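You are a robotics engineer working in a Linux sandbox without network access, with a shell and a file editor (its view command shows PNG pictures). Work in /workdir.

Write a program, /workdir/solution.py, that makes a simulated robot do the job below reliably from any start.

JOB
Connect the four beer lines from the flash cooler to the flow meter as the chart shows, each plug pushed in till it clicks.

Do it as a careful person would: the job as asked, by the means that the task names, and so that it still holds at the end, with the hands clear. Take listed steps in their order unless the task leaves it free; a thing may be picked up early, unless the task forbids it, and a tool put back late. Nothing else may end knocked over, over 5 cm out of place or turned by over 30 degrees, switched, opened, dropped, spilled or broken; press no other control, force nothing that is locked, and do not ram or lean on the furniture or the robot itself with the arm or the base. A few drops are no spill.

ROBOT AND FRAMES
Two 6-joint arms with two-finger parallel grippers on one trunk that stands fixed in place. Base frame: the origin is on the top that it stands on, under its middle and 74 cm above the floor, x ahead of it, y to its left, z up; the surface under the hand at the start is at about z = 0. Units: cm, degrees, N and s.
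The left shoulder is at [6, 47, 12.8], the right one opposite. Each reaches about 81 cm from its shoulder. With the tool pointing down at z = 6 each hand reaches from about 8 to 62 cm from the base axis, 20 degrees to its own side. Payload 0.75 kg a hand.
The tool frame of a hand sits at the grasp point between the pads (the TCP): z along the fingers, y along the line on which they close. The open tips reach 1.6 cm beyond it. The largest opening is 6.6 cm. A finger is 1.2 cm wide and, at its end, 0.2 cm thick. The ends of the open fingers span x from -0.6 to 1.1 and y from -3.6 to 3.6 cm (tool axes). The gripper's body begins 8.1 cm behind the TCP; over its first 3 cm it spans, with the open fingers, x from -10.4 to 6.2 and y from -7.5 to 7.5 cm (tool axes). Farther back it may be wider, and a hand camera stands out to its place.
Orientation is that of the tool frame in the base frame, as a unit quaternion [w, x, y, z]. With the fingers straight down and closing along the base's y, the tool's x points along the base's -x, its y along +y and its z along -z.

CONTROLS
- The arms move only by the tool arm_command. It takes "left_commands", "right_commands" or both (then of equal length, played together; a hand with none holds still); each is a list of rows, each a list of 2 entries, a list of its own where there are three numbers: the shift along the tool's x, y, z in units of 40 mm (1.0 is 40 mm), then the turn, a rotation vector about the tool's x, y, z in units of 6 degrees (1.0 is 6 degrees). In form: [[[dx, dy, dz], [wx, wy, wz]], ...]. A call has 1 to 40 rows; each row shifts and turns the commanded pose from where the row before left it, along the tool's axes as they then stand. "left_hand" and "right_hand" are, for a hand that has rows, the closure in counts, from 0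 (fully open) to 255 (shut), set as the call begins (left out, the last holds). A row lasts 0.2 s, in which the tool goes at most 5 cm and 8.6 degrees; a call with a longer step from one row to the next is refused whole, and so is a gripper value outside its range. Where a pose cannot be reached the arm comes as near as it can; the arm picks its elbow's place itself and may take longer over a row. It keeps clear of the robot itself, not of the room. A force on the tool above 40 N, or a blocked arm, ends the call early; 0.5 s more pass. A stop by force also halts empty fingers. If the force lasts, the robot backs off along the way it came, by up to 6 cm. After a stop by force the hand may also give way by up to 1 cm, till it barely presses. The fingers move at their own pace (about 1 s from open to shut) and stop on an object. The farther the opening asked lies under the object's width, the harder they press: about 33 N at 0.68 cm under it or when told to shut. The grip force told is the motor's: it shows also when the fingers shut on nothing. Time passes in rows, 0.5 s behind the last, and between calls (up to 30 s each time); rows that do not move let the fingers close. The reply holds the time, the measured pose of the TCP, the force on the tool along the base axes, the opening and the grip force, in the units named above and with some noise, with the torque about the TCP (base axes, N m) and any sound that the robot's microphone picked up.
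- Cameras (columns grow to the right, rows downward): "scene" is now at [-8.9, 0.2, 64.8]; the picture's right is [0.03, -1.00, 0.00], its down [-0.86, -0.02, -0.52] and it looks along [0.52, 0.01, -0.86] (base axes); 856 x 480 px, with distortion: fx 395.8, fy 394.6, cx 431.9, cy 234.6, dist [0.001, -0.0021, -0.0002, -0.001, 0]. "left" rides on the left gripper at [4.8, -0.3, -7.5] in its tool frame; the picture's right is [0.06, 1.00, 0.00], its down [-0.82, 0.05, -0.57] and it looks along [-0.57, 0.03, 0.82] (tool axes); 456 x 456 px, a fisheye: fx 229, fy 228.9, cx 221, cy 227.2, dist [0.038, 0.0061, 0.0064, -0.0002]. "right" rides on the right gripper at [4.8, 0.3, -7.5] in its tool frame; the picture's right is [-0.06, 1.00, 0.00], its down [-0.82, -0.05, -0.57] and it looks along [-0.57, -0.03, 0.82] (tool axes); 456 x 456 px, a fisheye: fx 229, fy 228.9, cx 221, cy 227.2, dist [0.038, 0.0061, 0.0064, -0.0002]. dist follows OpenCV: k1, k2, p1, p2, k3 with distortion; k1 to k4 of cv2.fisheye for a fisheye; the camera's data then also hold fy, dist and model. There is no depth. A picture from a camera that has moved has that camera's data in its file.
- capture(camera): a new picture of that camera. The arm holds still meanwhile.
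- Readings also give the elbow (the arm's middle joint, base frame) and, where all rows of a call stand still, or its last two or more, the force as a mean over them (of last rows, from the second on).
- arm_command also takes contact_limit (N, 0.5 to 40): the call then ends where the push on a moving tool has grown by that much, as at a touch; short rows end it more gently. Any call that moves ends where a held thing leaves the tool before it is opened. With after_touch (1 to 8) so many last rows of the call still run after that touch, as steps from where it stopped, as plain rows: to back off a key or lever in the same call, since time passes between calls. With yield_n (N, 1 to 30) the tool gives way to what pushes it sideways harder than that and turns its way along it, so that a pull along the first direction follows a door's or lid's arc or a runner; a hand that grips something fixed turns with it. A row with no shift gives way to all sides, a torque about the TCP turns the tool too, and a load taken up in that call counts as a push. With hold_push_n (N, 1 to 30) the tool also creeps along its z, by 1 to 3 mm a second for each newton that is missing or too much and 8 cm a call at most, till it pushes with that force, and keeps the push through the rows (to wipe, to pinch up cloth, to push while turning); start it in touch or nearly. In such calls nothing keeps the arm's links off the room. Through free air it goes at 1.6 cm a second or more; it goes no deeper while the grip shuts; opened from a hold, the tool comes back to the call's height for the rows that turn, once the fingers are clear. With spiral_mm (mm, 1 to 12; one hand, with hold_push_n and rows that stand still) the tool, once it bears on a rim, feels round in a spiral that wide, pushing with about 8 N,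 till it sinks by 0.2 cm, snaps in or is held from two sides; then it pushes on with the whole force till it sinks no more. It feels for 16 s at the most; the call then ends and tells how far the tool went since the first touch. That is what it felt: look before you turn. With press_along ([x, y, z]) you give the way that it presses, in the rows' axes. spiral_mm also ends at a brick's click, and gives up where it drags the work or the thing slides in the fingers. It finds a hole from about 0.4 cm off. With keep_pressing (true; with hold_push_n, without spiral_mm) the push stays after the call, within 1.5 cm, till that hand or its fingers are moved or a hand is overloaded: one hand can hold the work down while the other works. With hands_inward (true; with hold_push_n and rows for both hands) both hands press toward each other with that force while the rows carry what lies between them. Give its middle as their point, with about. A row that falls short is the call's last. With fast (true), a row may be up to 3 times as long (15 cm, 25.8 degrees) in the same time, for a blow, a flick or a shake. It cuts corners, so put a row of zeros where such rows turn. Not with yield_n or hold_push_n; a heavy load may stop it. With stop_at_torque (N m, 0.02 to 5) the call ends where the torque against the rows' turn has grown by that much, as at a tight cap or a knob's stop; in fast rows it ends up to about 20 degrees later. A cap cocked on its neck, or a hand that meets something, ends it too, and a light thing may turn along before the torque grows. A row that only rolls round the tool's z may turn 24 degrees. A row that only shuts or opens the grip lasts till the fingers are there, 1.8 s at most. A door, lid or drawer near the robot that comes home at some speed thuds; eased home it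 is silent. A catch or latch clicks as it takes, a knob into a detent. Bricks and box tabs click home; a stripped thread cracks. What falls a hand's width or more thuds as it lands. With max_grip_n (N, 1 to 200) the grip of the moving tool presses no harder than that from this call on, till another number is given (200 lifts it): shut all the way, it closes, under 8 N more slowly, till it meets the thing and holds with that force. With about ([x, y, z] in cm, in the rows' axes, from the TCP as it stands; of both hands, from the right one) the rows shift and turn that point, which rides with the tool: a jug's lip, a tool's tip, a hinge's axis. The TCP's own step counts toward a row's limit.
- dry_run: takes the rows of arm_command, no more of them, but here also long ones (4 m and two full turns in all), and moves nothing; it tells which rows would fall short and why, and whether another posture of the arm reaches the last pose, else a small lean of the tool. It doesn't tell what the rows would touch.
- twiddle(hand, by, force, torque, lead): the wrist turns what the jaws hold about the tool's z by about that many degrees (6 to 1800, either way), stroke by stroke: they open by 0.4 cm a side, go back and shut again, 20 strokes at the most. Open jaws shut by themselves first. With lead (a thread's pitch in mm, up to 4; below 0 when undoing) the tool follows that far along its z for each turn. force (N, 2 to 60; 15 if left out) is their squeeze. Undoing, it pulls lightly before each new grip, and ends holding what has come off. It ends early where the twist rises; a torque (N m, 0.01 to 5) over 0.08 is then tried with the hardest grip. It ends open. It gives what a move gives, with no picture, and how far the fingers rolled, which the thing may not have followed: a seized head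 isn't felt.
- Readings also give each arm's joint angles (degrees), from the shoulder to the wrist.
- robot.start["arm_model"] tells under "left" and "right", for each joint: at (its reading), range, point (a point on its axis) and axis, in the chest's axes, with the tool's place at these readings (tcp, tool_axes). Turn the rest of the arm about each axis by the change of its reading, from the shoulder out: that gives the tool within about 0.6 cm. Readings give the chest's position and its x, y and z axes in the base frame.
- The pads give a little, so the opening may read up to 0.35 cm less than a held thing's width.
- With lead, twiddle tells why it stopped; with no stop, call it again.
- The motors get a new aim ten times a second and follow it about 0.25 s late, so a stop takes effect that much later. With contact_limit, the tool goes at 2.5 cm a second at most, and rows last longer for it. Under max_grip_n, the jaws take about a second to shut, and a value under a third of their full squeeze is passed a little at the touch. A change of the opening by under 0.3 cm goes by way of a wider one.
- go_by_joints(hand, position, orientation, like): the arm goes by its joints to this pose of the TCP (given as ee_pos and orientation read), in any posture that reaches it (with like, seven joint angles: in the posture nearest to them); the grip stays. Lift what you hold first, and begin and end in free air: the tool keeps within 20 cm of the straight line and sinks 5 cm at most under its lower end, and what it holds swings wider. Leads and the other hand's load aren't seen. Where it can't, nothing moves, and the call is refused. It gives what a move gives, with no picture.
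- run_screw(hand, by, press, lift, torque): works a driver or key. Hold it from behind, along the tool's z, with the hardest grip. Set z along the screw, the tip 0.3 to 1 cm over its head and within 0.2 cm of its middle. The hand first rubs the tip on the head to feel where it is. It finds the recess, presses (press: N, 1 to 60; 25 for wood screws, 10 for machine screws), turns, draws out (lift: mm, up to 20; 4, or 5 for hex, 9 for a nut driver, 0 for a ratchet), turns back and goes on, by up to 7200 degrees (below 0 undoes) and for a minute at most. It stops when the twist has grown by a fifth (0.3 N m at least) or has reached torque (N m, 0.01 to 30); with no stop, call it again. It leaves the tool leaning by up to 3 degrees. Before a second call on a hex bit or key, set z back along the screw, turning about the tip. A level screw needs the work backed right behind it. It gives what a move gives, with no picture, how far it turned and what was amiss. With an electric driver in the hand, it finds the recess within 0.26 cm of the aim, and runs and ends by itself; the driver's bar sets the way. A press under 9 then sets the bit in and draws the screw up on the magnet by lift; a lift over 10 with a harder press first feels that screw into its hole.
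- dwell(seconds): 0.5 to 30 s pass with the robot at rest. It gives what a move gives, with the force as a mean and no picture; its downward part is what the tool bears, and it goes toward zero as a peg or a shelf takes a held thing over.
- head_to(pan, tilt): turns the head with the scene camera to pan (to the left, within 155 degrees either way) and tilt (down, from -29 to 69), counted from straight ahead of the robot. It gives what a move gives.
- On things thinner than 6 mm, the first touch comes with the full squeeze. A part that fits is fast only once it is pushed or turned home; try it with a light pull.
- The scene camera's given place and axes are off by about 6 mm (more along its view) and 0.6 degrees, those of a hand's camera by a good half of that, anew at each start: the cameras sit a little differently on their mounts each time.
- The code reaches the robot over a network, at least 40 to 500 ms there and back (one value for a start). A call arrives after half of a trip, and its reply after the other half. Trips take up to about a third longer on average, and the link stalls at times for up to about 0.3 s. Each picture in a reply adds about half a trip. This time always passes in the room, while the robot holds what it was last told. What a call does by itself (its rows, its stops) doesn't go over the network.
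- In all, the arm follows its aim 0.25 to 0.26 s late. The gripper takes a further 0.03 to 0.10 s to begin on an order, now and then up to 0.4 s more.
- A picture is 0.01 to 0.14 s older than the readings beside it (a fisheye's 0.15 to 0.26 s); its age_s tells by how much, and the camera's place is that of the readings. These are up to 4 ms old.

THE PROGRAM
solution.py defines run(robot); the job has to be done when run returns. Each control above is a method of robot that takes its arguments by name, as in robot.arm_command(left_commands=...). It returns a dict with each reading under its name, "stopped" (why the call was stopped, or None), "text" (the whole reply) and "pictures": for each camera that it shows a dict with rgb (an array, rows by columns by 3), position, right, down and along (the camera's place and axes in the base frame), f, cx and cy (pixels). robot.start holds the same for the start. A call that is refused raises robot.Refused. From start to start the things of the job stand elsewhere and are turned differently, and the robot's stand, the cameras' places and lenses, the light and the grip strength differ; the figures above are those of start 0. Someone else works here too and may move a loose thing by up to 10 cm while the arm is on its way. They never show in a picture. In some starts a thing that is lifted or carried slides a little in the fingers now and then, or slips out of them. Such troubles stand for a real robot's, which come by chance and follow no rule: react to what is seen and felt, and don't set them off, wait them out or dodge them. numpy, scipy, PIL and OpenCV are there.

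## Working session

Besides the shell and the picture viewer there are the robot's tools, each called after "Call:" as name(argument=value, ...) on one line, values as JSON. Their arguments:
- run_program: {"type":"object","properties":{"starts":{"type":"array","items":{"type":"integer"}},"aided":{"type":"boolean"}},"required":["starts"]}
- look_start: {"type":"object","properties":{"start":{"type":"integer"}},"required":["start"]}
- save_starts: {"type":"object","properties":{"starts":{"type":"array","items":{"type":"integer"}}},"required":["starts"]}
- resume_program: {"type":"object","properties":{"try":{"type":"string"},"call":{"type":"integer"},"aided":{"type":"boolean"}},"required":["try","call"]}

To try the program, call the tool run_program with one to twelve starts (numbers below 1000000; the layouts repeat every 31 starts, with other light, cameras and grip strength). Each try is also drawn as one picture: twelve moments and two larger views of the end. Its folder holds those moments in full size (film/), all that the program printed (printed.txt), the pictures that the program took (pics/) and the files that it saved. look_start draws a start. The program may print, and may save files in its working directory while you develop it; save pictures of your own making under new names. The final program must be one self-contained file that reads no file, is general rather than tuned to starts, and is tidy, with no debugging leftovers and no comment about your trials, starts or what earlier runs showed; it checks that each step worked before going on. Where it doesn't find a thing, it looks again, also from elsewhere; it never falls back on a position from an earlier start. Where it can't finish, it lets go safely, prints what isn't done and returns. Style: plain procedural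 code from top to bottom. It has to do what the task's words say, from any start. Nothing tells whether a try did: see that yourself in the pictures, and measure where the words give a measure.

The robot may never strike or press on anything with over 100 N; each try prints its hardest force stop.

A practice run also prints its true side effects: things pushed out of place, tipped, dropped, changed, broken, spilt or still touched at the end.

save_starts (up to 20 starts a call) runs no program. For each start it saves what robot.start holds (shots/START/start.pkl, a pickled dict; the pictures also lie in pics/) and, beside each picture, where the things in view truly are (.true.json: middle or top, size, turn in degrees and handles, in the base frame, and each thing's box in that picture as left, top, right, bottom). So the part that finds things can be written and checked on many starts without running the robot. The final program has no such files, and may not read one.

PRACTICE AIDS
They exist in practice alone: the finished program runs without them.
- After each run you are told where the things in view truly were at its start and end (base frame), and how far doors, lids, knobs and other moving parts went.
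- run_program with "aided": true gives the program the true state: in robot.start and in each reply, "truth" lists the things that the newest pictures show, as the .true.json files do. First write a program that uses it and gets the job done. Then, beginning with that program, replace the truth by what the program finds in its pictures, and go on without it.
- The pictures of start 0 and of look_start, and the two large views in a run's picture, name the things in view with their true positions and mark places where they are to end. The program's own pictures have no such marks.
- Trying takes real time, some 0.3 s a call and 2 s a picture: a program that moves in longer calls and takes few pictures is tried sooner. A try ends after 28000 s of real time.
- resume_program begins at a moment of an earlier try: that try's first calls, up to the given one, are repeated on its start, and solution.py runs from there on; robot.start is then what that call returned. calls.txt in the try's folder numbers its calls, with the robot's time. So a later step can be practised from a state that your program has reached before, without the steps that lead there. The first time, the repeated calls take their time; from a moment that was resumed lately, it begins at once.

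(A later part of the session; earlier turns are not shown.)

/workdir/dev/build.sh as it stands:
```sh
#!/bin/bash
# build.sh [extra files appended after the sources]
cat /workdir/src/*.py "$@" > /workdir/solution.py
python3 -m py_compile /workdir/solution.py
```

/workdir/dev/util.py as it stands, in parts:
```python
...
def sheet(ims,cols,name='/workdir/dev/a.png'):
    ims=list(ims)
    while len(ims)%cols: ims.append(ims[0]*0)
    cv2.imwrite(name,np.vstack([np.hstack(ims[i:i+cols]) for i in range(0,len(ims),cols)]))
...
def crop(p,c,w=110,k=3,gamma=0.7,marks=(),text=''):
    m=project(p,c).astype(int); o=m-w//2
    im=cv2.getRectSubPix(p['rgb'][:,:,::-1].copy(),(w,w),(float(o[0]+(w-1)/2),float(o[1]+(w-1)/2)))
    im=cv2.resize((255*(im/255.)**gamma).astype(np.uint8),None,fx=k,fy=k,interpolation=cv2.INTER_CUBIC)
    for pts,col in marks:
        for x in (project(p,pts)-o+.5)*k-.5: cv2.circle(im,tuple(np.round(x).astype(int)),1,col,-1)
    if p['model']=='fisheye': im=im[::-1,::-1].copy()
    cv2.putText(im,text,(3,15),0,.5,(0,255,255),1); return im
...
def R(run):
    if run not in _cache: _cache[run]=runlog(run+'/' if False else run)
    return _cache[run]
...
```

Call:
run_program(starts=[113,103,121,93,95,112,119,120,97,110])

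```text
start 113: the program ran to its end; ended at 1665 s after 569 calls; force stops 0; side effects: none; picture: runs/023_start113/film.png
truly, at the start (base frame, cm): 
truly, at the end (base frame, cm): yellow beer line middle [34.4, 20.6, 3.1]; yellow line plug middle [45.6, 24.8, 5.0], turned -90.0 degrees; yellow line plug middle [45.6, 5.8, 5.0], turned -92.0 degrees; red beer line middle [33.1, 17.5, 2.3]; red line plug middle [45.6, 35.8, 5.0], turned -89.0 degrees; red line plug middle [45.6, 0.3, 5.0], turned -97.0 degrees; blue beer line middle [31.7, 7.3, 1.9]; blue line plug middle [45.6, 19.3, 5.0], turned 82.0 degrees; blue line plug middle [45.6, -5.2, 5.0], turned -103.0 degrees; white beer line middle [34.8, 9.4, 2.2]; white line plug middle [45.6, 30.3, 5.0], turned 85.0 degrees; white line plug middle [45.6, -10.7, 5.0], turned -98.0 degrees; yellow name slat middle [26.0, -33.0, 2.9], turned -90.0 degrees; red name slat middle [20.5, -33.0, 2.9], turned -90.0 degrees; tall brush middle [17.8, 63.5, 9.6], turned 90.0 degrees; blue name slat middle [31.5, -33.0, 2.9], turned -90.0 degrees
DONE 8 of 8 after 569 calls

start 103: the program ran to its end; ended at 1502 s after 513 calls; force stops 1, the hardest at 40 N; side effects: none; picture: runs/023_start103/film.png
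truly, at the start (base frame, cm): yellow beer line middle [47.7, 3.1, 0.6]; yellow line plug middle [46.4, 32.0, 0.8], turned 8.0 degrees; yellow line plug middle [49.0, -25.7, 0.8], turned -173.0 degrees; red beer line middle [20.1, -1.3, 0.4]; red line plug middle [24.4, 27.5, 0.8], turned 0.0 degrees; red line plug middle [15.2, -30.0, 0.8], turned 3.0 degrees; blue beer line middle [33.9, 15.9, 0.4]; blue line plug middle [35.5, 45.0, 0.8], turned 4.0 degrees; blue line plug middle [31.7, -13.2, 0.8], turned 5.0 degrees; white beer line middle [48.9, 9.7, 0.4]; white line plug middle [46.7, 38.6, 0.8], turned 119.0 degrees; white line plug middle [50.6, -19.4, 0.8], turned 19.0 degrees; yellow name slat middle [31.0, -38.0, 2.9], turned -90.0 degrees; blue name slat middle [36.5, -38.0, 2.9], turned -90.0 degrees; red name slat middle [25.5, -38.0, 2.9], turned -90.0 degrees; name slat rest middle [31.0, -38.0, 0.8], turned -90.0 degrees
truly, at the end (base frame, cm): yellow beer line middle [38.1, 4.7, 1.9]; yellow line plug middle [50.6, 19.7, 5.0], turned 67.0 degrees; yellow line plug middle [50.6, 0.8, 5.0], turned -90.0 degrees; red beer line middle [38.1, 12.4, 2.3]; red line plug middle [50.6, 30.7, 5.0], turned 60.0 degrees; red line plug middle [50.6, -4.8, 5.0], turned 91.0 degrees; blue beer line middle [38.1, 4.6, 2.4]; blue line plug middle [50.6, 14.2, 5.0], turned 77.0 degrees; blue line plug middle [50.7, -10.2, 5.0], turned 90.0 degrees; white beer line middle [39.7, 5.5, 2.3]; white line plug middle [50.6, 25.2, 5.0], turned 74.0 degrees; white line plug middle [50.6, -15.7, 5.0], turned -98.0 degrees; tall brush middle [22.9, 59.3, 9.6], turned 85.0 degrees; red name slat middle [25.5, -38.0, 2.9], turned -90.0 degrees; yellow name slat middle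 [31.0, -38.0, 2.9], turned -90.0 degrees; short brush middle [14.3, 60.3, 7.9], turned 85.0 degrees
DONE 8 of 8 after 513 calls

start 121: the program ran to its end; ended at 1353 s after 500 calls; force stops 0; side effects: none; picture: runs/023_start121/film.png
truly, at the start (base frame, cm): 
truly, at the end (base frame, cm): yellow beer line middle [31.3, 14.3, 1.9]; yellow line plug middle [45.6, 24.7, 5.0], turned 90.0 degrees; yellow line plug middle [45.6, 5.7, 5.0], turned 90.0 degrees; red beer line middle [33.1, 17.4, 2.6]; red line plug middle [45.6, 35.7, 5.0], turned 85.0 degrees; red line plug middle [45.6, 0.2, 5.0], turned -95.0 degrees; blue beer line middle [31.6, 5.3, 2.2]; blue line plug middle [45.6, 19.2, 5.0], turned -88.0 degrees; blue line plug middle [45.6, -5.2, 5.0], turned 127.0 degrees; white beer line middle [34.9, 9.2, 2.3]; white line plug middle [45.6, 30.3, 5.0], turned -82.0 degrees; white line plug middle [45.6, -10.7, 5.0], turned 95.0 degrees; tall brush middle [17.8, 63.5, 9.6], turned 90.0 degrees; yellow name slat middle [26.0, -33.0, 2.9], turned -90.0 degrees; red name slat middle [20.5, -33.0, 2.9], turned -90.0 degrees; blue name slat middle [31.5, -33.0, 2.9], turned -90.0 degrees
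DONE 8 of 8 after 500 calls

start 93: the program ran to its end; ended at 1401 s after 510 calls; force stops 0; side effects: none; picture: runs/023_start93/film.png
truly, at the start (base frame, cm): yellow beer line middle [41.5, 21.5, 0.4]; yellow line plug middle [41.6, 50.6, 0.8], turned 12.0 degrees; yellow line plug middle [41.0, -7.7, 0.8], turned 10.0 degrees; red beer line middle [26.6, 22.4, 0.5]; red line plug middle [33.3, 50.2, 0.8], turned -176.0 degrees; red line plug middle [21.7, -5.4, 0.8], turned -177.0 degrees; blue beer line middle [25.4, 16.5, 0.4]; blue line plug middle [23.3, 45.6, 0.8], turned 24.0 degrees; blue line plug middle [26.7, -12.7, 0.8], turned 31.0 degrees; white beer line middle [35.6, 6.4, 0.4]; white line plug middle [33.0, 35.4, 0.8], turned 32.0 degrees; white line plug middle [37.7, -22.7, 0.8], turned 23.0 degrees; yellow name slat middle [26.0, -33.0, 2.9], turned -90.0 degrees; blue name slat middle [31.5, -33.0, 2.9], turned -90.0 degrees; red name slat middle [20.5, -33.0, 2.9], turned -90.0 degrees; name slat rest middle [26.0, -33.0, 0.8], turned -90.0 degrees
truly, at the end (base frame, cm): yellow beer line middle [31.7, 12.1, 2.2]; yellow line plug middle [45.6, 24.8, 5.0], turned 39.0 degrees; yellow line plug middle [45.7, 5.7, 5.0], turned 90.0 degrees; red beer line middle [33.2, 16.9, 2.7]; red line plug middle [45.6, 35.8, 5.0], turned 77.0 degrees; red line plug middle [45.6, 0.2, 5.0], turned 134.0 degrees; blue beer line middle [31.7, 8.6, 2.3]; blue line plug middle [45.7, 19.3, 5.0], turned -90.0 degrees; blue line plug middle [45.6, -5.2, 5.0], turned 137.0 degrees; white beer line middle [35.0, 9.4, 2.1]; white line plug middle [45.6, 30.3, 5.0], turned 92.0 degrees; white line plug middle [45.6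, -10.7, 5.0], turned 127.0 degrees; tall brush middle [17.8, 63.5, 9.6], turned 90.0 degrees; yellow name slat middle [26.0, -33.0, 2.9], turned -90.0 degrees; red name slat middle [20.5, -33.0, 2.9], turned -90.0 degrees; blue name slat middle [31.5, -33.0, 2.9], turned -90.0 degrees
DONE 8 of 8 after 510 calls

start 95: the program ran to its end; ended at 1603 s after 621 calls; force stops 0; side effects: none; picture: runs/023_start95/film.png
truly, at the start (base frame, cm): yellow beer line middle [34.5, 21.0, 0.4]; yellow line plug middle [29.6, 49.8, 0.8], turned 21.0 degrees; yellow line plug middle [38.8, -7.8, 0.8], turned 20.0 degrees; red beer line middle [18.0, 6.0, 0.5]; red line plug middle [27.0, 33.7, 0.8], turned -120.0 degrees; red line plug middle [12.9, -22.8, 0.8], turned 8.0 degrees; blue beer line middle [22.7, 17.2, 0.4]; blue line plug middle [17.7, 45.8, 0.8], turned 22.0 degrees; blue line plug middle [27.2, -11.7, 0.8], turned 8.0 degrees; white beer line middle [39.4, 14.1, 0.4]; white line plug middle [34.7, 42.8, 0.8], turned 17.0 degrees; white line plug middle [43.8, -14.8, 0.8], turned 18.0 degrees; blue name slat middle [31.5, -33.0, 2.9], turned -90.0 degrees; yellow name slat middle [26.0, -33.0, 2.9], turned -90.0 degrees; red name slat middle [20.5, -33.0, 2.9], turned -90.0 degrees; name slat rest middle [26.0, -33.0, 0.8], turned -90.0 degrees
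truly, at the end (base frame, cm): yellow beer line middle [31.5, 12.8, 2.2]; yellow line plug middle [45.6, 24.8, 5.0], turned 89.0 degrees; yellow line plug middle [45.6, 5.8, 5.0], turned -101.0 degrees; red beer line middle [33.0, 17.2, 2.9]; red line plug middle [45.6, 35.8, 5.0], turned 89.0 degrees; red line plug middle [45.6, 0.3, 5.0], turned -91.0 degrees; blue beer line middle [32.3, 10.0, 2.4]; blue line plug middle [45.6, 19.3, 5.0], turned 90.0 degrees; blue line plug middle [45.6, -5.3, 5.0], turned -95.0 degrees; white beer line middle [34.9, 9.5, 2.1]; white line plug middle [45.6, 30.3, 5.0], turned 87.0 degrees; white line plug middle [45.7, -10.7, 5.0], turned -95.0 degrees; tall brush middle [17.8, 63.5, 9.6], turned 90.0 degrees; yellow name slat middle [26.0, -33.0, 2.9], turned -90.0 degrees; red name slat middle [20.5, -33.0, 2.9], turned -90.0 degrees; blue name slat middle [31.5, -33.0, 2.9], turned -90.0 degrees
DONE 8 of 8 after 621 calls

start 112: the program ran to its end; ended at 1545 s after 507 calls; force stops 0; side effects: none; picture: runs/023_start112/film.png
truly, at the start (base frame, cm): yellow beer line middle [46.4, 7.9, 0.4]; yellow line plug middle [44.6, 36.2, 0.8], turned 4.0 degrees; yellow line plug middle [47.1, -20.7, 0.8], turned 3.0 degrees; red beer line middle [36.8, 2.9, 0.4]; red line plug middle [37.4, 32.0, 0.8], turned 7.0 degrees; red line plug middle [35.7, -26.2, 0.8], turned 10.0 degrees; blue beer line middle [23.7, 3.4, 0.4]; blue line plug middle [21.2, 32.4, 0.8], turned 12.0 degrees; blue line plug middle [25.8, -25.7, 0.8], turned 13.0 degrees; white beer line middle [48.5, -4.1, 0.5]; white line plug middle [43.1, 23.9, 0.8], turned -10.0 degrees; white line plug middle [54.7, -31.3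, 0.8], turned 34.0 degrees; yellow name slat middle [31.0, -38.0, 2.9], turned -90.0 degrees; blue name slat middle [36.5, -38.0, 2.9], turned -90.0 degrees; red name slat middle [25.5, -38.0, 2.9], turned -90.0 degrees; name slat rest middle [31.0, -38.0, 0.8], turned -90.0 degrees
truly, at the end (base frame, cm): yellow beer line middle [36.1, 9.3, 2.2]; yellow line plug middle [50.7, 19.8, 5.0], turned 81.0 degrees; yellow line plug middle [50.6, 0.8, 5.0], turned 91.0 degrees; red beer line middle [38.2, 12.4, 2.0]; red line plug middle [50.6, 30.8, 5.0], turned 75.0 degrees; red line plug middle [50.6, -4.7, 5.0], turned 93.0 degrees; blue beer line middle [36.5, 0.5, 2.4]; blue line plug middle [50.6, 14.3, 5.0], turned -90.0 degrees; blue line plug middle [50.6, -10.2, 5.0], turned 104.0 degrees; white beer line middle [40.1, 4.2, 2.0]; white line plug middle [50.6, 25.2, 5.0], turned 88.0 degrees; white line plug middle [50.6, -15.7, 5.0], turned 90.0 degrees; tall brush middle [22.9, 59.6, 9.6], turned 84.0 degrees; red name slat middle [25.5, -38.0, 2.9], turned -90.0 degrees; yellow name slat middle [31.0, -38.0, 2.9], turned -90.0 degrees; short brush middle [14.1, 60.6, 7.9], turned 83.0 degrees
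DONE 8 of 8 after 507 calls

start 119: the program ran to its end; ended at 1306 s after 478 calls; force stops 0; side effects: none; picture: runs/023_start119/film.png
truly, at the start (base frame, cm): yellow beer line middle [43.2, 4.5, 0.4]; yellow line plug middle [38.7, 33.2, 0.8], turned 7.0 degrees; yellow line plug middle [47.1, -24.4, 0.8], turned -10.0 degrees; red beer line middle [21.0, 12.9, 0.4]; red line plug middle [23.2, 41.9, 0.8], turned 4.0 degrees; red line plug middle [18.2, -16.2, 0.8], turned 7.0 degrees; blue beer line middle [33.4, 16.3, 0.4]; blue line plug middle [34.4, 45.4, 0.8], turned 5.0 degrees; blue line plug middle [31.8, -12.9, 0.8], turned 6.0 degrees; white beer line middle [41.4, 0.3, 0.5]; white line plug middle [42.4, 29.5, 0.8], turned -36.0 degrees; white line plug middle [40.6, -28.8, 0.8], turned 20.0 degrees; blue name slat middle [36.5, -33.0, 2.9], turned -90.0 degrees; yellow name slat middle [31.0, -33.0, 2.9], turned -90.0 degrees; red name slat middle [25.5, -33.0, 2.9], turned -90.0 degrees; name slat rest middle [31.0, -33.0, 0.8], turned -90.0 degrees
truly, at the end (base frame, cm): yellow beer line middle [37.8, 10.6, 2.2]; yellow line plug middle [50.6, 24.8, 5.0], turned -115.0 degrees; yellow line plug middle [50.6, 5.8, 5.0], turned -92.0 degrees; red beer line middle [38.1, 17.4, 2.6]; red line plug middle [50.6, 35.8, 5.0], turned -88.0 degrees; red line plug middle [50.6, 0.3, 5.0], turned 94.0 degrees; blue beer line middle [36.5, 6.6, 2.4]; blue line plug middle [50.6, 19.3, 5.0], turned 88.0 degrees; blue line plug middle [50.6, -5.2, 5.0], turned -104.0 degrees; white beer line middle [39.9, 9.3, 2.3]; white line plug middle [50.6, 30.3, 5.0], turned 88.0 degrees; white line plug middle [50.7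, -10.7, 5.0], turned -99.0 degrees; tall brush middle [22.8, 63.5, 9.6], turned 90.0 degrees; red name slat middle [25.5, -33.0, 2.9], turned -90.0 degrees; yellow name slat middle [31.0, -33.0, 2.9], turned -90.0 degrees; short brush middle [14.0, 63.5, 7.9], turned 90.0 degrees
DONE 8 of 8 after 478 calls

start 120: the program ran to its end; ended at 1365 s after 494 calls; force stops 0; side effects: none; picture: runs/023_start120/film.png
truly, at the start (base frame, cm): yellow beer line middle [41.5, 3.9, 0.4]; yellow line plug middle [37.1, 32.7, 0.8], turned 17.0 degrees; yellow line plug middle [45.5, -25.0, 0.8], turned 51.0 degrees; red beer line middle [24.5, -2.5, 0.5]; red line plug middle [24.9, 23.2, 0.8], turned -151.0 degrees; red line plug middle [20.7, -29.0, 0.8], turned -166.0 degrees; blue beer line middle [24.1, 2.1, 0.4]; blue line plug middle [17.6, 30.5, 0.8], turned 27.0 degrees; blue line plug middle [30.3, -26.4, 0.8], turned 38.0 degrees; white beer line middle [47.5, 16.5, 0.4]; white line plug middle [49.3, 45.5, 0.8], turned -6.0 degrees; white line plug middle [49.1, -12.2, 0.8], turned 9.0 degrees; yellow name slat middle [31.0, -38.0, 2.9], turned -90.0 degrees; blue name slat middle [36.5, -38.0, 2.9], turned -90.0 degrees; red name slat middle [25.5, -38.0, 2.9], turned -90.0 degrees; name slat rest middle [31.0, -38.0, 0.8], turned -90.0 degrees
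truly, at the end (base frame, cm): yellow beer line middle [36.7, 7.5, 2.1]; yellow line plug middle [50.6, 19.7, 5.0], turned 59.0 degrees; yellow line plug middle [50.6, 0.8, 5.0], turned 91.0 degrees; red beer line middle [38.0, 12.5, 2.6]; red line plug middle [50.6, 30.7, 5.0], turned -58.0 degrees; red line plug middle [50.6, -4.7, 5.0], turned -117.0 degrees; blue beer line middle [36.5, 0.5, 2.4]; blue line plug middle [50.6, 14.3, 5.0], turned -90.0 degrees; blue line plug middle [50.6, -10.2, 5.0], turned 152.0 degrees; white beer line middle [40.0, 4.2, 2.1]; white line plug middle [50.6, 25.2, 5.0], turned 68.0 degrees; white line plug middle [50.7, -15.7, 5.0], turned 90.0 degrees; tall brush middle [22.8, 59.7, 9.6], turned 83.0 degrees; red name slat middle [25.5, -38.0, 2.9], turned -90.0 degrees; yellow name slat middle [31.0, -38.0, 2.9], turned -90.0 degrees; short brush middle [14.1, 60.6, 7.9], turned 83.0 degrees
DONE 8 of 8 after 494 calls

start 97: the program ran to its end; ended at 1521 s after 502 calls; force stops 0; side effects: none; picture: runs/023_start97/film.png
truly, at the start (base frame, cm): yellow beer line middle [46.0, 24.3, 0.5]; yellow line plug middle [46.4, 53.6, 0.8], turned 4.0 degrees; yellow line plug middle [47.9, -4.7, 0.8], turned -35.0 degrees; red beer line middle [30.8, 22.9, 0.4]; red line plug middle [36.8, 51.1, 0.8], turned -19.0 degrees; red line plug middle [24.5, -5.3, 0.8], turned -17.0 degrees; blue beer line middle [29.7, 13.0, 0.5]; blue line plug middle [27.0, 41.8, 0.8], turned 4.0 degrees; blue line plug middle [31.9, -16.0, 0.8], turned -38.0 degrees; white beer line middle [47.9, 10.9, 0.5]; white line plug middle [42.5, 38.0, 0.8], turned -65.0 degrees; white line plug middle [48.3, -17.5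, 0.8], turned -7.0 degrees; yellow name slat middle [31.0, -28.0, 2.9], turned -90.0 degrees; red name slat middle [25.5, -28.0, 2.9], turned -90.0 degrees; blue name slat middle [36.5, -28.0, 2.9], turned -90.0 degrees; name slat rest middle [31.0, -28.0, 0.8], turned -90.0 degrees
truly, at the end (base frame, cm): yellow beer line middle [36.8, 18.7, 1.9]; yellow line plug middle [50.6, 29.8, 5.0], turned 88.0 degrees; yellow line plug middle [50.6, 10.8, 5.0], turned 90.0 degrees; red beer line middle [38.0, 22.7, 2.6]; red line plug middle [50.6, 40.8, 5.0], turned 88.0 degrees; red line plug middle [50.6, 5.3, 5.0], turned -94.0 degrees; blue beer line middle [36.6, 10.5, 2.2]; blue line plug middle [50.6, 24.3, 5.0], turned -53.0 degrees; blue line plug middle [50.6, -0.2, 5.0], turned -91.0 degrees; white beer line middle [39.9, 14.2, 2.3]; white line plug middle [50.6, 35.3, 5.0], turned 88.0 degrees; white line plug middle [50.7, -5.7, 5.0], turned 90.0 degrees; header rail middle [25.5, -55.5, 2.3], turned -90.0 degrees; red name slat middle [25.5, -28.0, 2.9], turned -90.0 degrees; yellow name slat middle [31.0, -28.0, 2.9], turned -90.0 degrees; tall brush middle [22.8, 68.5, 9.6], turned 90.0 degrees
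DONE 8 of 8 after 502 calls

start 110: the program ran to its end; ended at 1496 s after 530 calls; force stops 0; side effects: none; picture: runs/023_start110/film.png
truly, at the start (base frame, cm): 
truly, at the end (base frame, cm): yellow beer line middle [32.6, 10.7, 2.1]; yellow line plug middle [45.6, 24.8, 5.0], turned 82.0 degrees; yellow line plug middle [45.6, 5.8, 5.0], turned 93.0 degrees; red beer line middle [33.2, 17.1, 2.5]; red line plug middle [45.6, 35.8, 5.0], turned 75.0 degrees; red line plug middle [45.6, 0.2, 5.0], turned -106.0 degrees; blue beer line middle [35.0, 9.7, 2.4]; blue line plug middle [45.7, 19.2, 5.0], turned 87.0 degrees; blue line plug middle [45.6, -5.3, 5.0], turned -74.0 degrees; white beer line middle [35.0, 9.6, 1.9]; white line plug middle [45.6, 30.3, 5.0], turned 89.0 degrees; white line plug middle [45.6, -10.7, 5.0], turned 114.0 degrees; tall brush middle [17.8, 63.5, 9.6], turned 90.0 degrees; yellow name slat middle [26.0, -33.0, 2.9], turned -90.0 degrees; red name slat middle [20.5, -33.0, 2.9], turned -90.0 degrees; blue name slat middle [31.5, -33.0, 2.9], turned -90.0 degrees
DONE 8 of 8 after 530 calls
```

```bash
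cd /workdir; python3 dev/sum.py 023 | sed 's/ in click$/ ./; s/ noclick PUSH_AGAIN@[0-9]*/ ~/g' | cut -c1-330
```

```text
## 023_start93
25 yel cL MOVE (41,52) 90/5/0
51 yel mL  (41,-3) -90/22/20 .
95 whi mR  (38,-24) -80/22/10 .
138 whi cL  (33,35) 80/45/0 .
182 red cL  (33,52) 80/45/0 .
226 yel cL  (26,53) 80/45/10 .
269 blu mR  (27,-14) -80/22/0 shake .
312 blu cL  (23,45) 90/45/20 .
355 red mL  (21,-5) -70/22/0 in click ~ @421the arm was blocked; the command ~ ~ @448the arm was blocked; the command ~ ~ @476the arm was blocked; the command ~ ~ @504the arm was blocked; the command ~
## 023_start95
25 yel mL  (37,-7) -80/22/10 .
69 whi mR MOVE (44,-13) 100/25/-10
95 whi cL  (34,41) 100/45/-10 shake .
143 whi mR  (34,-14) -70/22/0 .
185 yel cL  (28,50) 90/45/0 shake miss shake miss .
257 blu mR  (27,-10) -80/22/0 .
300 red cL  (25,34) 70/45/0 shake miss shake miss .
372 blu cL PULL (18,34) 100/25/10
398 blu cL  (34,37) 50/45/0 shake .
445 red mL  (13,-7) -110/33/-20 in @483the arm was blocked; the command noclick @493the arm was blocked (hand on som noclick click ~ @532the arm was blocked; the command ~ ~ @559the arm was blocked; the command ~ ~ ~ ~ @615the arm was blocked; the command ~
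## 023_start97
25 yel mR MOVE (48,-5) -90/5/20 moveFAIL@48
50 yel cL  (45,47) 80/45/-20 .
97 whi mR  (48,-18) -80/22/20 .
139 whi cL  (38,37) 70/45/0 .
181 yel mL  (39,-11) -80/33/20 .
223 red cL  (36,49) 80/45/0 .
267 blu mR  (32,-16) -80/22/0 .
309 blu cL  (27,40) 80/45/0 .
353 red mL  (24,-7) -100/22/0 in click ~ @417the arm was blocked; the command ~ ~ ~ ~ @468the arm was blocked; the command ~ ~ ~
## 023_start103
25 whi mL PULL (49,7) 80/5/-20
51 whi cL  (40,25) 20/45/0 .
97 yel mR  (36,-14) -10/22/0 in @135the arm was blocked; the command noclick click
152 blu cL  (36,45) 80/45/0 .
194 whi mR  (34,-9) -40/22/0 .
238 blu mR  (32,-10) -70/22/0 .
280 yel cL  (30,22) 90/45/0 .
325 red cL  (25,28) 80/45/0 .
368 red mL  (18,-11) -110/45/0 in click ~ ~ ~ @456the arm was blocked; the command ~ ~ ~ ~ @507the force on the tool passed its ~
## 023_start110
25 yel cL MOVE (43,37) -90/45/20
51 yel mR  (42,-16) -80/22/20 .
93 whi cL  (39,32) 90/45/-20 .
137 whi mR  (36,-17) -70/22/0 .
179 yel cL  (32,41) 80/45/0 .
223 blu cL  (30,46) 80/45/0 .
268 blu mR  (27,-10) -70/22/0 .
311 red mL  (22,-1) -60/22/0 .
353 red cL MOVE (18,45) 90/5/30
379 red cL  (26,38) 70/45/0 in click ~ @444the arm was blocked; the command ~ ~ @470the arm was blocked; the command ~ ~ ~ ~ @524the arm was blocked; the command ~
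## 023_start112
25 yel mR  (47,-22) -80/22/20 .
68 whi mR  (55,-33) -60/33/20 .
110 whi cL  (43,23) 90/45/-20 .
155 yel cL MOVE (46,37) -90/25/10
181 yel cL  (37,39) 70/45/0 .
223 red cL  (37,31) 90/45/-10 .
265 red mR  (36,-19) -80/22/0 shake miss .
316 blu mR  (26,-27) -80/22/0 .
358 blu cL  (21,30) 90/45/10 in click ~ ~ ~ ~ ~ ~ ~ @501the arm was blocked; the command ~
## 023_start113
25 yel mR  (41,-13) -80/22/20 .
68 whi cL MOVE (40,50) 100/5/0
94 blu mR  (38,-8) -80/22/10 shake in @132the arm was blocked; the command noclick click
149 whi mR MOVE (47,-19) 90/25/-10
175 whi mR  (35,-15) -40/22/0 shake .
218 blu cL  (33,44) 80/45/0 .
263 whi cL  (28,35) 70/45/0 .
306 red cL  (26,51) 80/45/20 .
352 red mL  (17,-8) -90/22/-10 .
395 yel cL PULL (3,14) -130/45/0
421 yel cL  (21,33) -140/45/0 in click ~ @487the arm was blocked; the command ~ ~ @512the arm was blocked; the command ~ ~ ~ ~ ~
## 023_start119
25 yel mR  (47,-22) -80/22/10 .
67 whi cL  (41,28) 90/45/-10 .
112 whi mR  (39,-17) -70/22/0 .
154 yel cL  (35,30) 120/45/0 .
198 blu cL  (33,44) 80/45/0 .
244 blu mR  (32,-12) -40/22/0 shake .
286 red cL  (22,41) 80/45/20 .
330 red mL  (18,-10) -110/22/0 in click ~ ~ ~ ~ ~ ~ ~ ~
## 023_start120
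25 whi mR  (49,-14) -80/22/20 pickFAILED w 1.52 FAILED
45 whi mR  (49,-14) -80/22/20 .
87 yel mR  (46,-27) -80/22/20 .
129 whi cL  (44,28) 60/45/0 .
173 yel cL  (38,32) 80/45/0 .
215 blu mR  (30,-28) -80/22/0 .
257 red cL  (24,23) 100/45/10 .
301 red mR  (21,-16) -100/22/-10 .
345 blu cL  (17,26) 90/45/10 in click ~ ~ ~ ~ ~ ~ ~ @488the arm was blocked; the command ~
## 023_start121
25 yel mL PULL (41,9) -80/5/20
51 whi mR  (40,-25) -90/22/10 .
94 yel cL  (40,39) 50/45/0 .
137 whi cL  (29,32) 100/45/0 .
182 blu mR  (26,-19) -90/22/0 .
226 yel mL  (30,-2) -30/22/0 .
268 blu cL  (22,35) 90/45/10 .
311 red cL  (18,39) 90/45/10 .
354 red mL  (15,-8) -100/33/-10 in click ~ @418the arm was blocked; the command ~ ~ @443the arm was blocked; the command ~ ~ ~ ~ @494the arm was blocked; the command ~
```

```bash
cd /workdir; cat > dev/t28.py <<'E'
exec(open('dev/util.py').read())
ims=[]
for run in sys.argv[1:]:
    LOG,CMD,rig,P=R(run); ks=[k for k,p in P.items() if p['cam']=='scene']
    for k in (ks[0],ks[-1]):
        p=P[k]; im=crop(p,np.array([20.,58,2]),200,2.2,0.8,[],'%s %d'%(run,k)); ims.append(im)
sheet(ims,4)
E
python3 dev/t28.py 023_start103 023_start112 023_start120 023_start119
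```

```text
(no output)
```

View /workdir/dev/a.png

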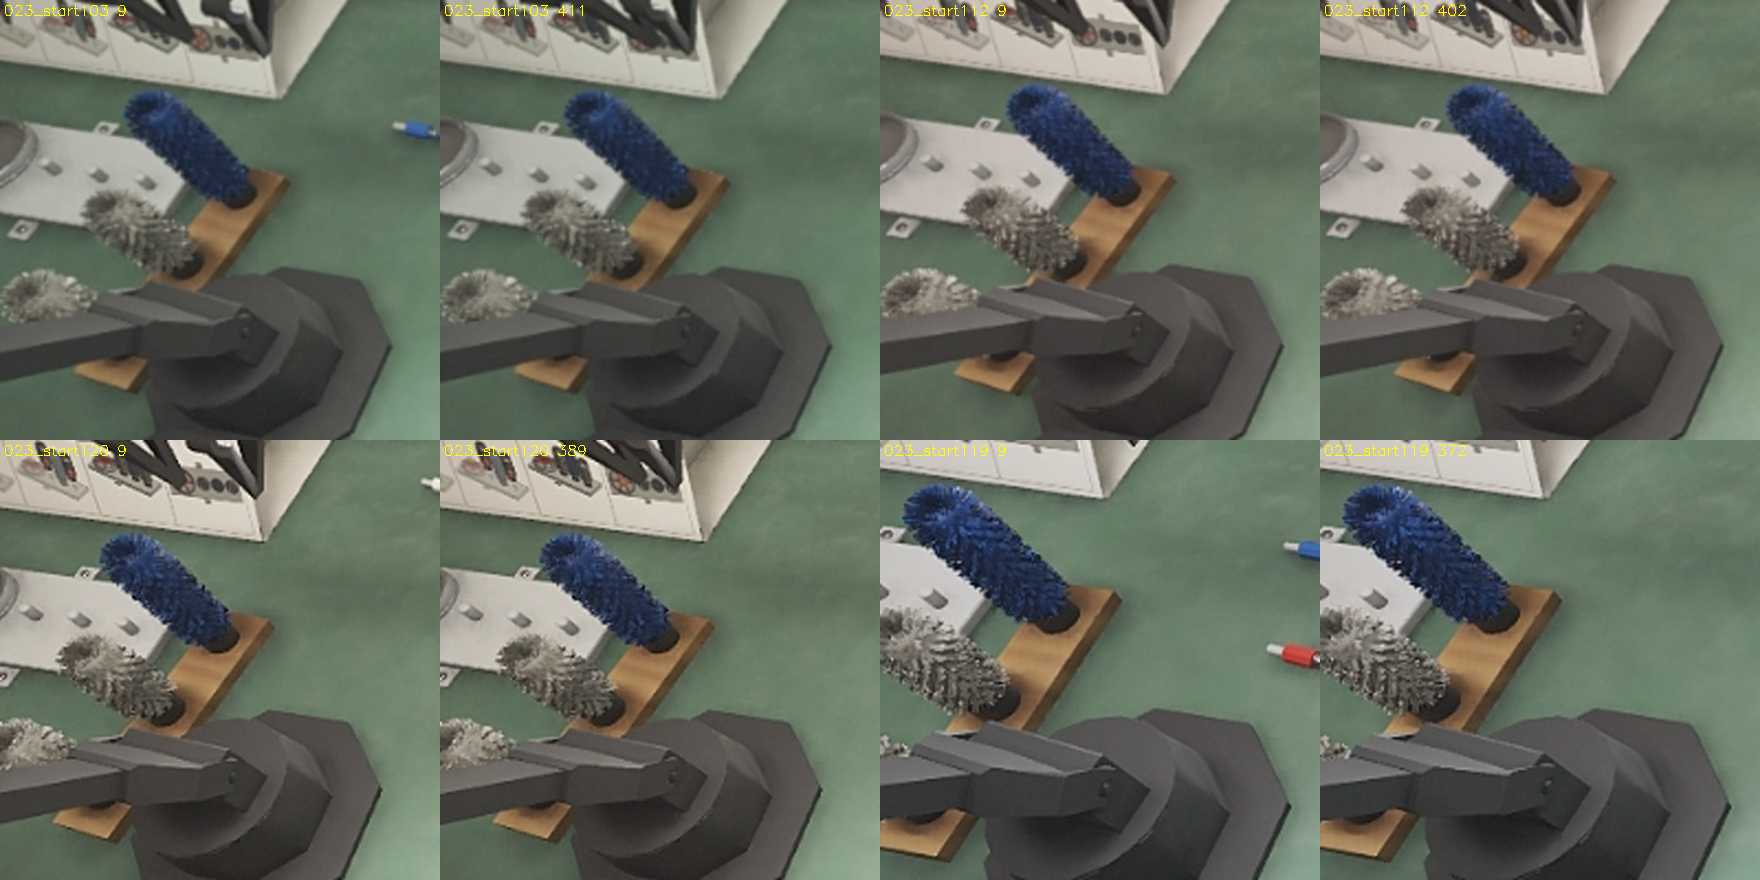

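```bash
cd /workdir; f(){ echo "## $1"; awk -v a=$2 -v b=$3 '$1>=a && $1<=b' runs/023_start$1/log.txt | grep -v "loose_plugs\|fit_plug" | cut -c1-170; }; f 103 498 511; f 95 200 255 | grep -v bring_tip; f 95 316 370 | grep -v bring_tip; f 97 44 49
```

```text
## 103
 506 1466 press f 16 off [-0.39  0.05  0.02] F [-27.9 -11.8   5.3] w 1.43 tcp [49.35  1.13  6.11  1.63 21.14 11.84]
 507 1468 !! arm_command ['stopped in row 5 (right hand): the force on the tool passed its limit at 40 N (the readings are from after the stop); the commanded pose is now
 507 1468 press f 21 off [-0.36  0.13 -0.04] F [3.8 5.6 3.7] w 1.43 tcp [49.38  1.21  6.05  1.73 21.04 11.82]
 508 1469 push_till_click False
 510 1473 push_again yellow meter
## 95
 201  520 held_plug q 0.52 offset [ 1.04 -0.07 -1.28] in-hand ypr[ 0.2  1.7 -0.9] w 1.50 tip [28.08 52.46 -0.15]
 201  520 pick_up ok
 207  543 held_plug q 0.58 offset [ 1.05  0.01 -1.36] in-hand ypr[ 0.3  2.3 -0.7] w 1.50 tip [40.82 24.71  2.55]
 207  543 fit_socket [45.42 27.23  3.59]
 207  543 levelled 44.8 -> 44.8
 210  551 touch True at [41.97 26.55  4.18  6.02 44.7  -0.12]
 211  552 press f 4 off [ 0.01  0.   -0.01] F [-9.4  0.9  2.4] w 1.50 tcp [41.98 26.56  4.17  5.92 44.71 -0.08]
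 212  552 held_plug q 0.56 offset [ 1.08 -0.   -1.35] in-hand ypr[0.1 2.2 0.5] w 1.50 tip [46.04 26.98  2.7 ]
 212  552 fit_socket [46.07 26.63  4.18]
 219  562 press f 0 off [-0.32 -0.03 -0.18] F [-10.8   4.    2.2] w 1.50 tcp [42.01 26.2   5.59  6.09 44.26  0.37]
 220  563 press f 3 off [-0.39 -0.07 -0.25] F [-13.3   3.6   3.3] w 1.50 tcp [42.02 26.16  5.52  6.07 44.17  0.63]
 221  569 press f 5 off [-0.42  0.15 -0.34] F [-14.1   1.9   2.1] w 1.50 tcp [41.99 26.36  5.43  6.39 44.27  0.5 ]
 221  569 slide_in False off [-0.04  0.19 -0.33]
 228  577 press f 0 off [-0.33 -0.02 -0.18] F [-7.2  3.2  1.8] w 1.50 tcp [42.   26.18  5.57  6.41 44.51  0.23]
 229  578 press f 3 off [-0.39 -0.04 -0.21] F [-12.3   1.9   2.7] w 1.50 tcp [42.01 26.16  5.54  6.45 44.52  0.33]
 230  584 press f 5 off [-0.41 -0.04 -0.28] F [-13.5   2.7   1.7] w 1.50 tcp [42.01 26.18  5.49  6.19 44.11  0.33]
 230  584 slide_in False off [-0.03 -0.01 -0.28]
 232  587 levelled 44.8 -> 44.8
 235  592 touch True at [41.96 25.87  4.68  6.05 44.62  0.24]
 236  593 press f 4 off [0.01 0.07 0.01] F [-10.9   2.5   4.2] w 1.50 tcp [41.97 25.91  4.68  6.58 44.76  0.02]
 237  593 held_plug q 0.54 offset [ 1.09  0.03 -1.36] in-hand ypr[-0.2  2.2  0.7] w 1.50 tip [46.03 26.4   3.2 ]
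 237  593 fit_socket [46.02 26.52  4.11]
 244  603 press f 0 off [-0.11 -0.12 -0.02] F [-2.7  2.4  0.7] w 1.50 tcp [42.14 25.98  5.64  5.98 44.73  0.39]
 245  604 press f 3 off [-0.01 -0.18 -0.05] F [-4.2 -0.1  1. ] w 1.50 tcp [42.51 25.97  5.61  5.73 44.77  0.37]
 246  605 press f 6 off [-0.14 -0.25 -0.02] F [-6.7  0.2 -1.7] w 1.50 tcp [42.75 25.96  5.64  5.43 44.72  0.25]
 247  606 press f 9 off [-0.01 -0.28 -0.06] F [-5.7 -1.8 -2. ] w 1.50 tcp [43.11 25.96  5.6   5.24 44.74  0.69]
 247  606 slide_in True off [ 1.16 -0.15 -0.07]
 247  606 enter_socket ok
 248  609 press f 16 off [-0.17 -0.02  0.02] F [-18.1  -0.6  -0.7] w 1.50 tcp [43.39 25.99  5.62  5.18 44.75  0.84]
 249  611 press f 21 off [0.09 0.01 0.02] F [-16.9  -2.2  -1.3] w 1.50 tcp [43.64 26.02  5.61  4.64 45.12  1.3 ]
 250  613 !! arm_command ['heard: snap']
 250  613 press f 25 off [ 0.21  0.   -0.  ] F [-16.4  -3.1  -5. ] w 1.50 tcp [43.76 26.01  5.59  4.7  45.12  1.15]
 251  614 push_till_click True
 251  614 push_home True
 253  618 carry_out True
## 95
 316  769 held_plug q 0.53 offset [ 1.03 -0.01 -1.35] in-hand ypr[ 0.   1.7 -1.4] w 1.48 tip [25.98 37.1  -0.1 ]
 316  769 pick_up ok
 322  786 held_plug q 0.55 offset [ 0.93  0.01 -1.39] in-hand ypr[-0.1  2.8 -1.3] w 1.48 tip [39.57 35.57  1.37]
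 322  786 fit_socket [44.67 38.54  3.72]
 322  786 levelled 44.5 -> 44.5
 325  796 touch True at [42.14 37.93  4.07  6.34 44.11  0.4 ]
 326  797 press f 4 off [ 0.01  0.06 -0.01] F [-11.9   0.    2.7] w 1.48 tcp [42.15 37.98  4.06  6.43 44.17  0.61]
 327  797 held_plug q 0.55 offset [ 0.84  0.05 -1.32] in-hand ypr[0.6 2.4 0.2] w 1.48 tip [45.96 38.5   2.61]
 327  797 fit_socket [46.06 37.62  4.44]
 334  807 press f 0 off [-0.34 -0.19 -0.25] F [-7.8  1.4  1.1] w 1.48 tcp [42.21 36.96  5.74  6.39 43.98 -0.11]
 335  808 press f 3 off [-0.37 -0.2  -0.28] F [-12.    0.1   0.5] w 1.48 tcp [42.22 36.95  5.71  6.49 43.87 -0.14]
 336  815 press f 5 off [-0.4  -0.   -0.39] F [-16.4   1.1   2.3] w 1.48 tcp [42.21 37.12  5.61  7.03 43.75 -0.35]
 336  815 slide_in False off [-0.05  0.03 -0.39]
 343  823 press f 0 off [-0.34 -0.13 -0.24] F [-8.9  0.8  1.5] w 1.48 tcp [42.21 37.03  5.74  5.94 44.    0.32]
 344  824 press f 3 off [-0.38 -0.15 -0.27] F [-13.5   0.8   1.9] w 1.48 tcp [42.23 37.    5.73  6.32 43.63  0.06]
 345  830 press f 5 off [-0.38  0.02 -0.3 ] F [-17.2   0.5   2.1] w 1.48 tcp [42.23 37.15  5.69  6.6  43.87 -0.19]
 345  830 slide_in False off [-0.02  0.04 -0.3 ]
 347  832 levelled 44.5 -> 44.5
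 350  837 touch True at [42.18 36.7   4.81  6.39 44.13 -0.11]
 351  839 press f 4 off [0.   0.02 0.01] F [-8.5 -0.1  0.7] w 1.48 tcp [42.18 36.71  4.81  6.49 44.23 -0.16]
 352  839 held_plug q 0.54 offset [ 0.83  0.03 -1.34] in-hand ypr[0.5 2.3 0.8] w 1.48 tip [45.98 37.19  3.34]
 352  839 fit_socket [45.95 37.45  4.28]
 359  849 press f 0 off [-0.06 -0.17 -0.02] F [-4.3  0.7  0.3] w 1.48 tcp [42.37 36.85  5.74  6.11 44.72  0.09]
 360  850 press f 3 off [-0.07 -0.24 -0.  ] F [-5.3 -0.5  0. ] w 1.48 tcp [42.68 36.82  5.76  5.95 44.77  0.28]
 361  851 press f 6 off [-0.1  -0.26  0.03] F [-7.4 -0.4 -1.8] w 1.48 tcp [42.96 36.84  5.8   5.94 44.62  0.29]
 362  852 press f 9 off [-0.01 -0.28  0.01] F [-10.2  -0.8   0.5] w 1.48 tcp [43.32 36.85  5.78  5.84 44.62  0.33]
 362  852 slide_in True off [ 1.19 -0.15 -0.02]
 362  852 enter_socket ok
 363  854 press f 16 off [-0.09 -0.04 -0.05] F [-17.1  -1.3   0.4] w 1.48 tcp [43.67 36.85  5.73  5.48 44.76  0.97]
 364  856 press f 21 off [ 0.02 -0.05 -0.04] F [-16.3  -3.4  -3.9] w 1.48 tcp [43.79 36.84  5.74  5.73 44.76  0.99]
 365  858 !! arm_command ['heard: snap']
 365  858 press f 25 off [ 0.12 -0.03 -0.03] F [-16.6  -4.7  -4.7] w 1.48 tcp [43.88 36.86  5.75  5.48 44.76  0.97]
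 366  859 push_till_click True
 366  859 push_home True
 368  863 carry_out True
## 97
  44  161 touch True at [ 38.66  -4.23   2.28 -69.68   4.72   0.64]
  47  166 carry_out True
  48  169 move FAILED [ 35.75  -4.41  22.   -69.88   5.45  -0.39] at [ 35.31  -4.53  10.78 -69.66   5.75  -1.03] F [ 3.6  3.2 -1. ]
```

```bash
cd /workdir; dev/build.sh dev/dbg.py; tail -3 solution.py
```

```text
    except Exception: traceback.print_exc(file=__import__('sys').stdout)
    rig=D['rig']; pickle.dump((LOG,CMD,{k:v for k,v in rig.items() if k not in ('robot','scene','masks')}),open('log.pkl','wb'))
    print('DONE',len(rig['plugged']),'of 8 after',D['n'],'calls')
```

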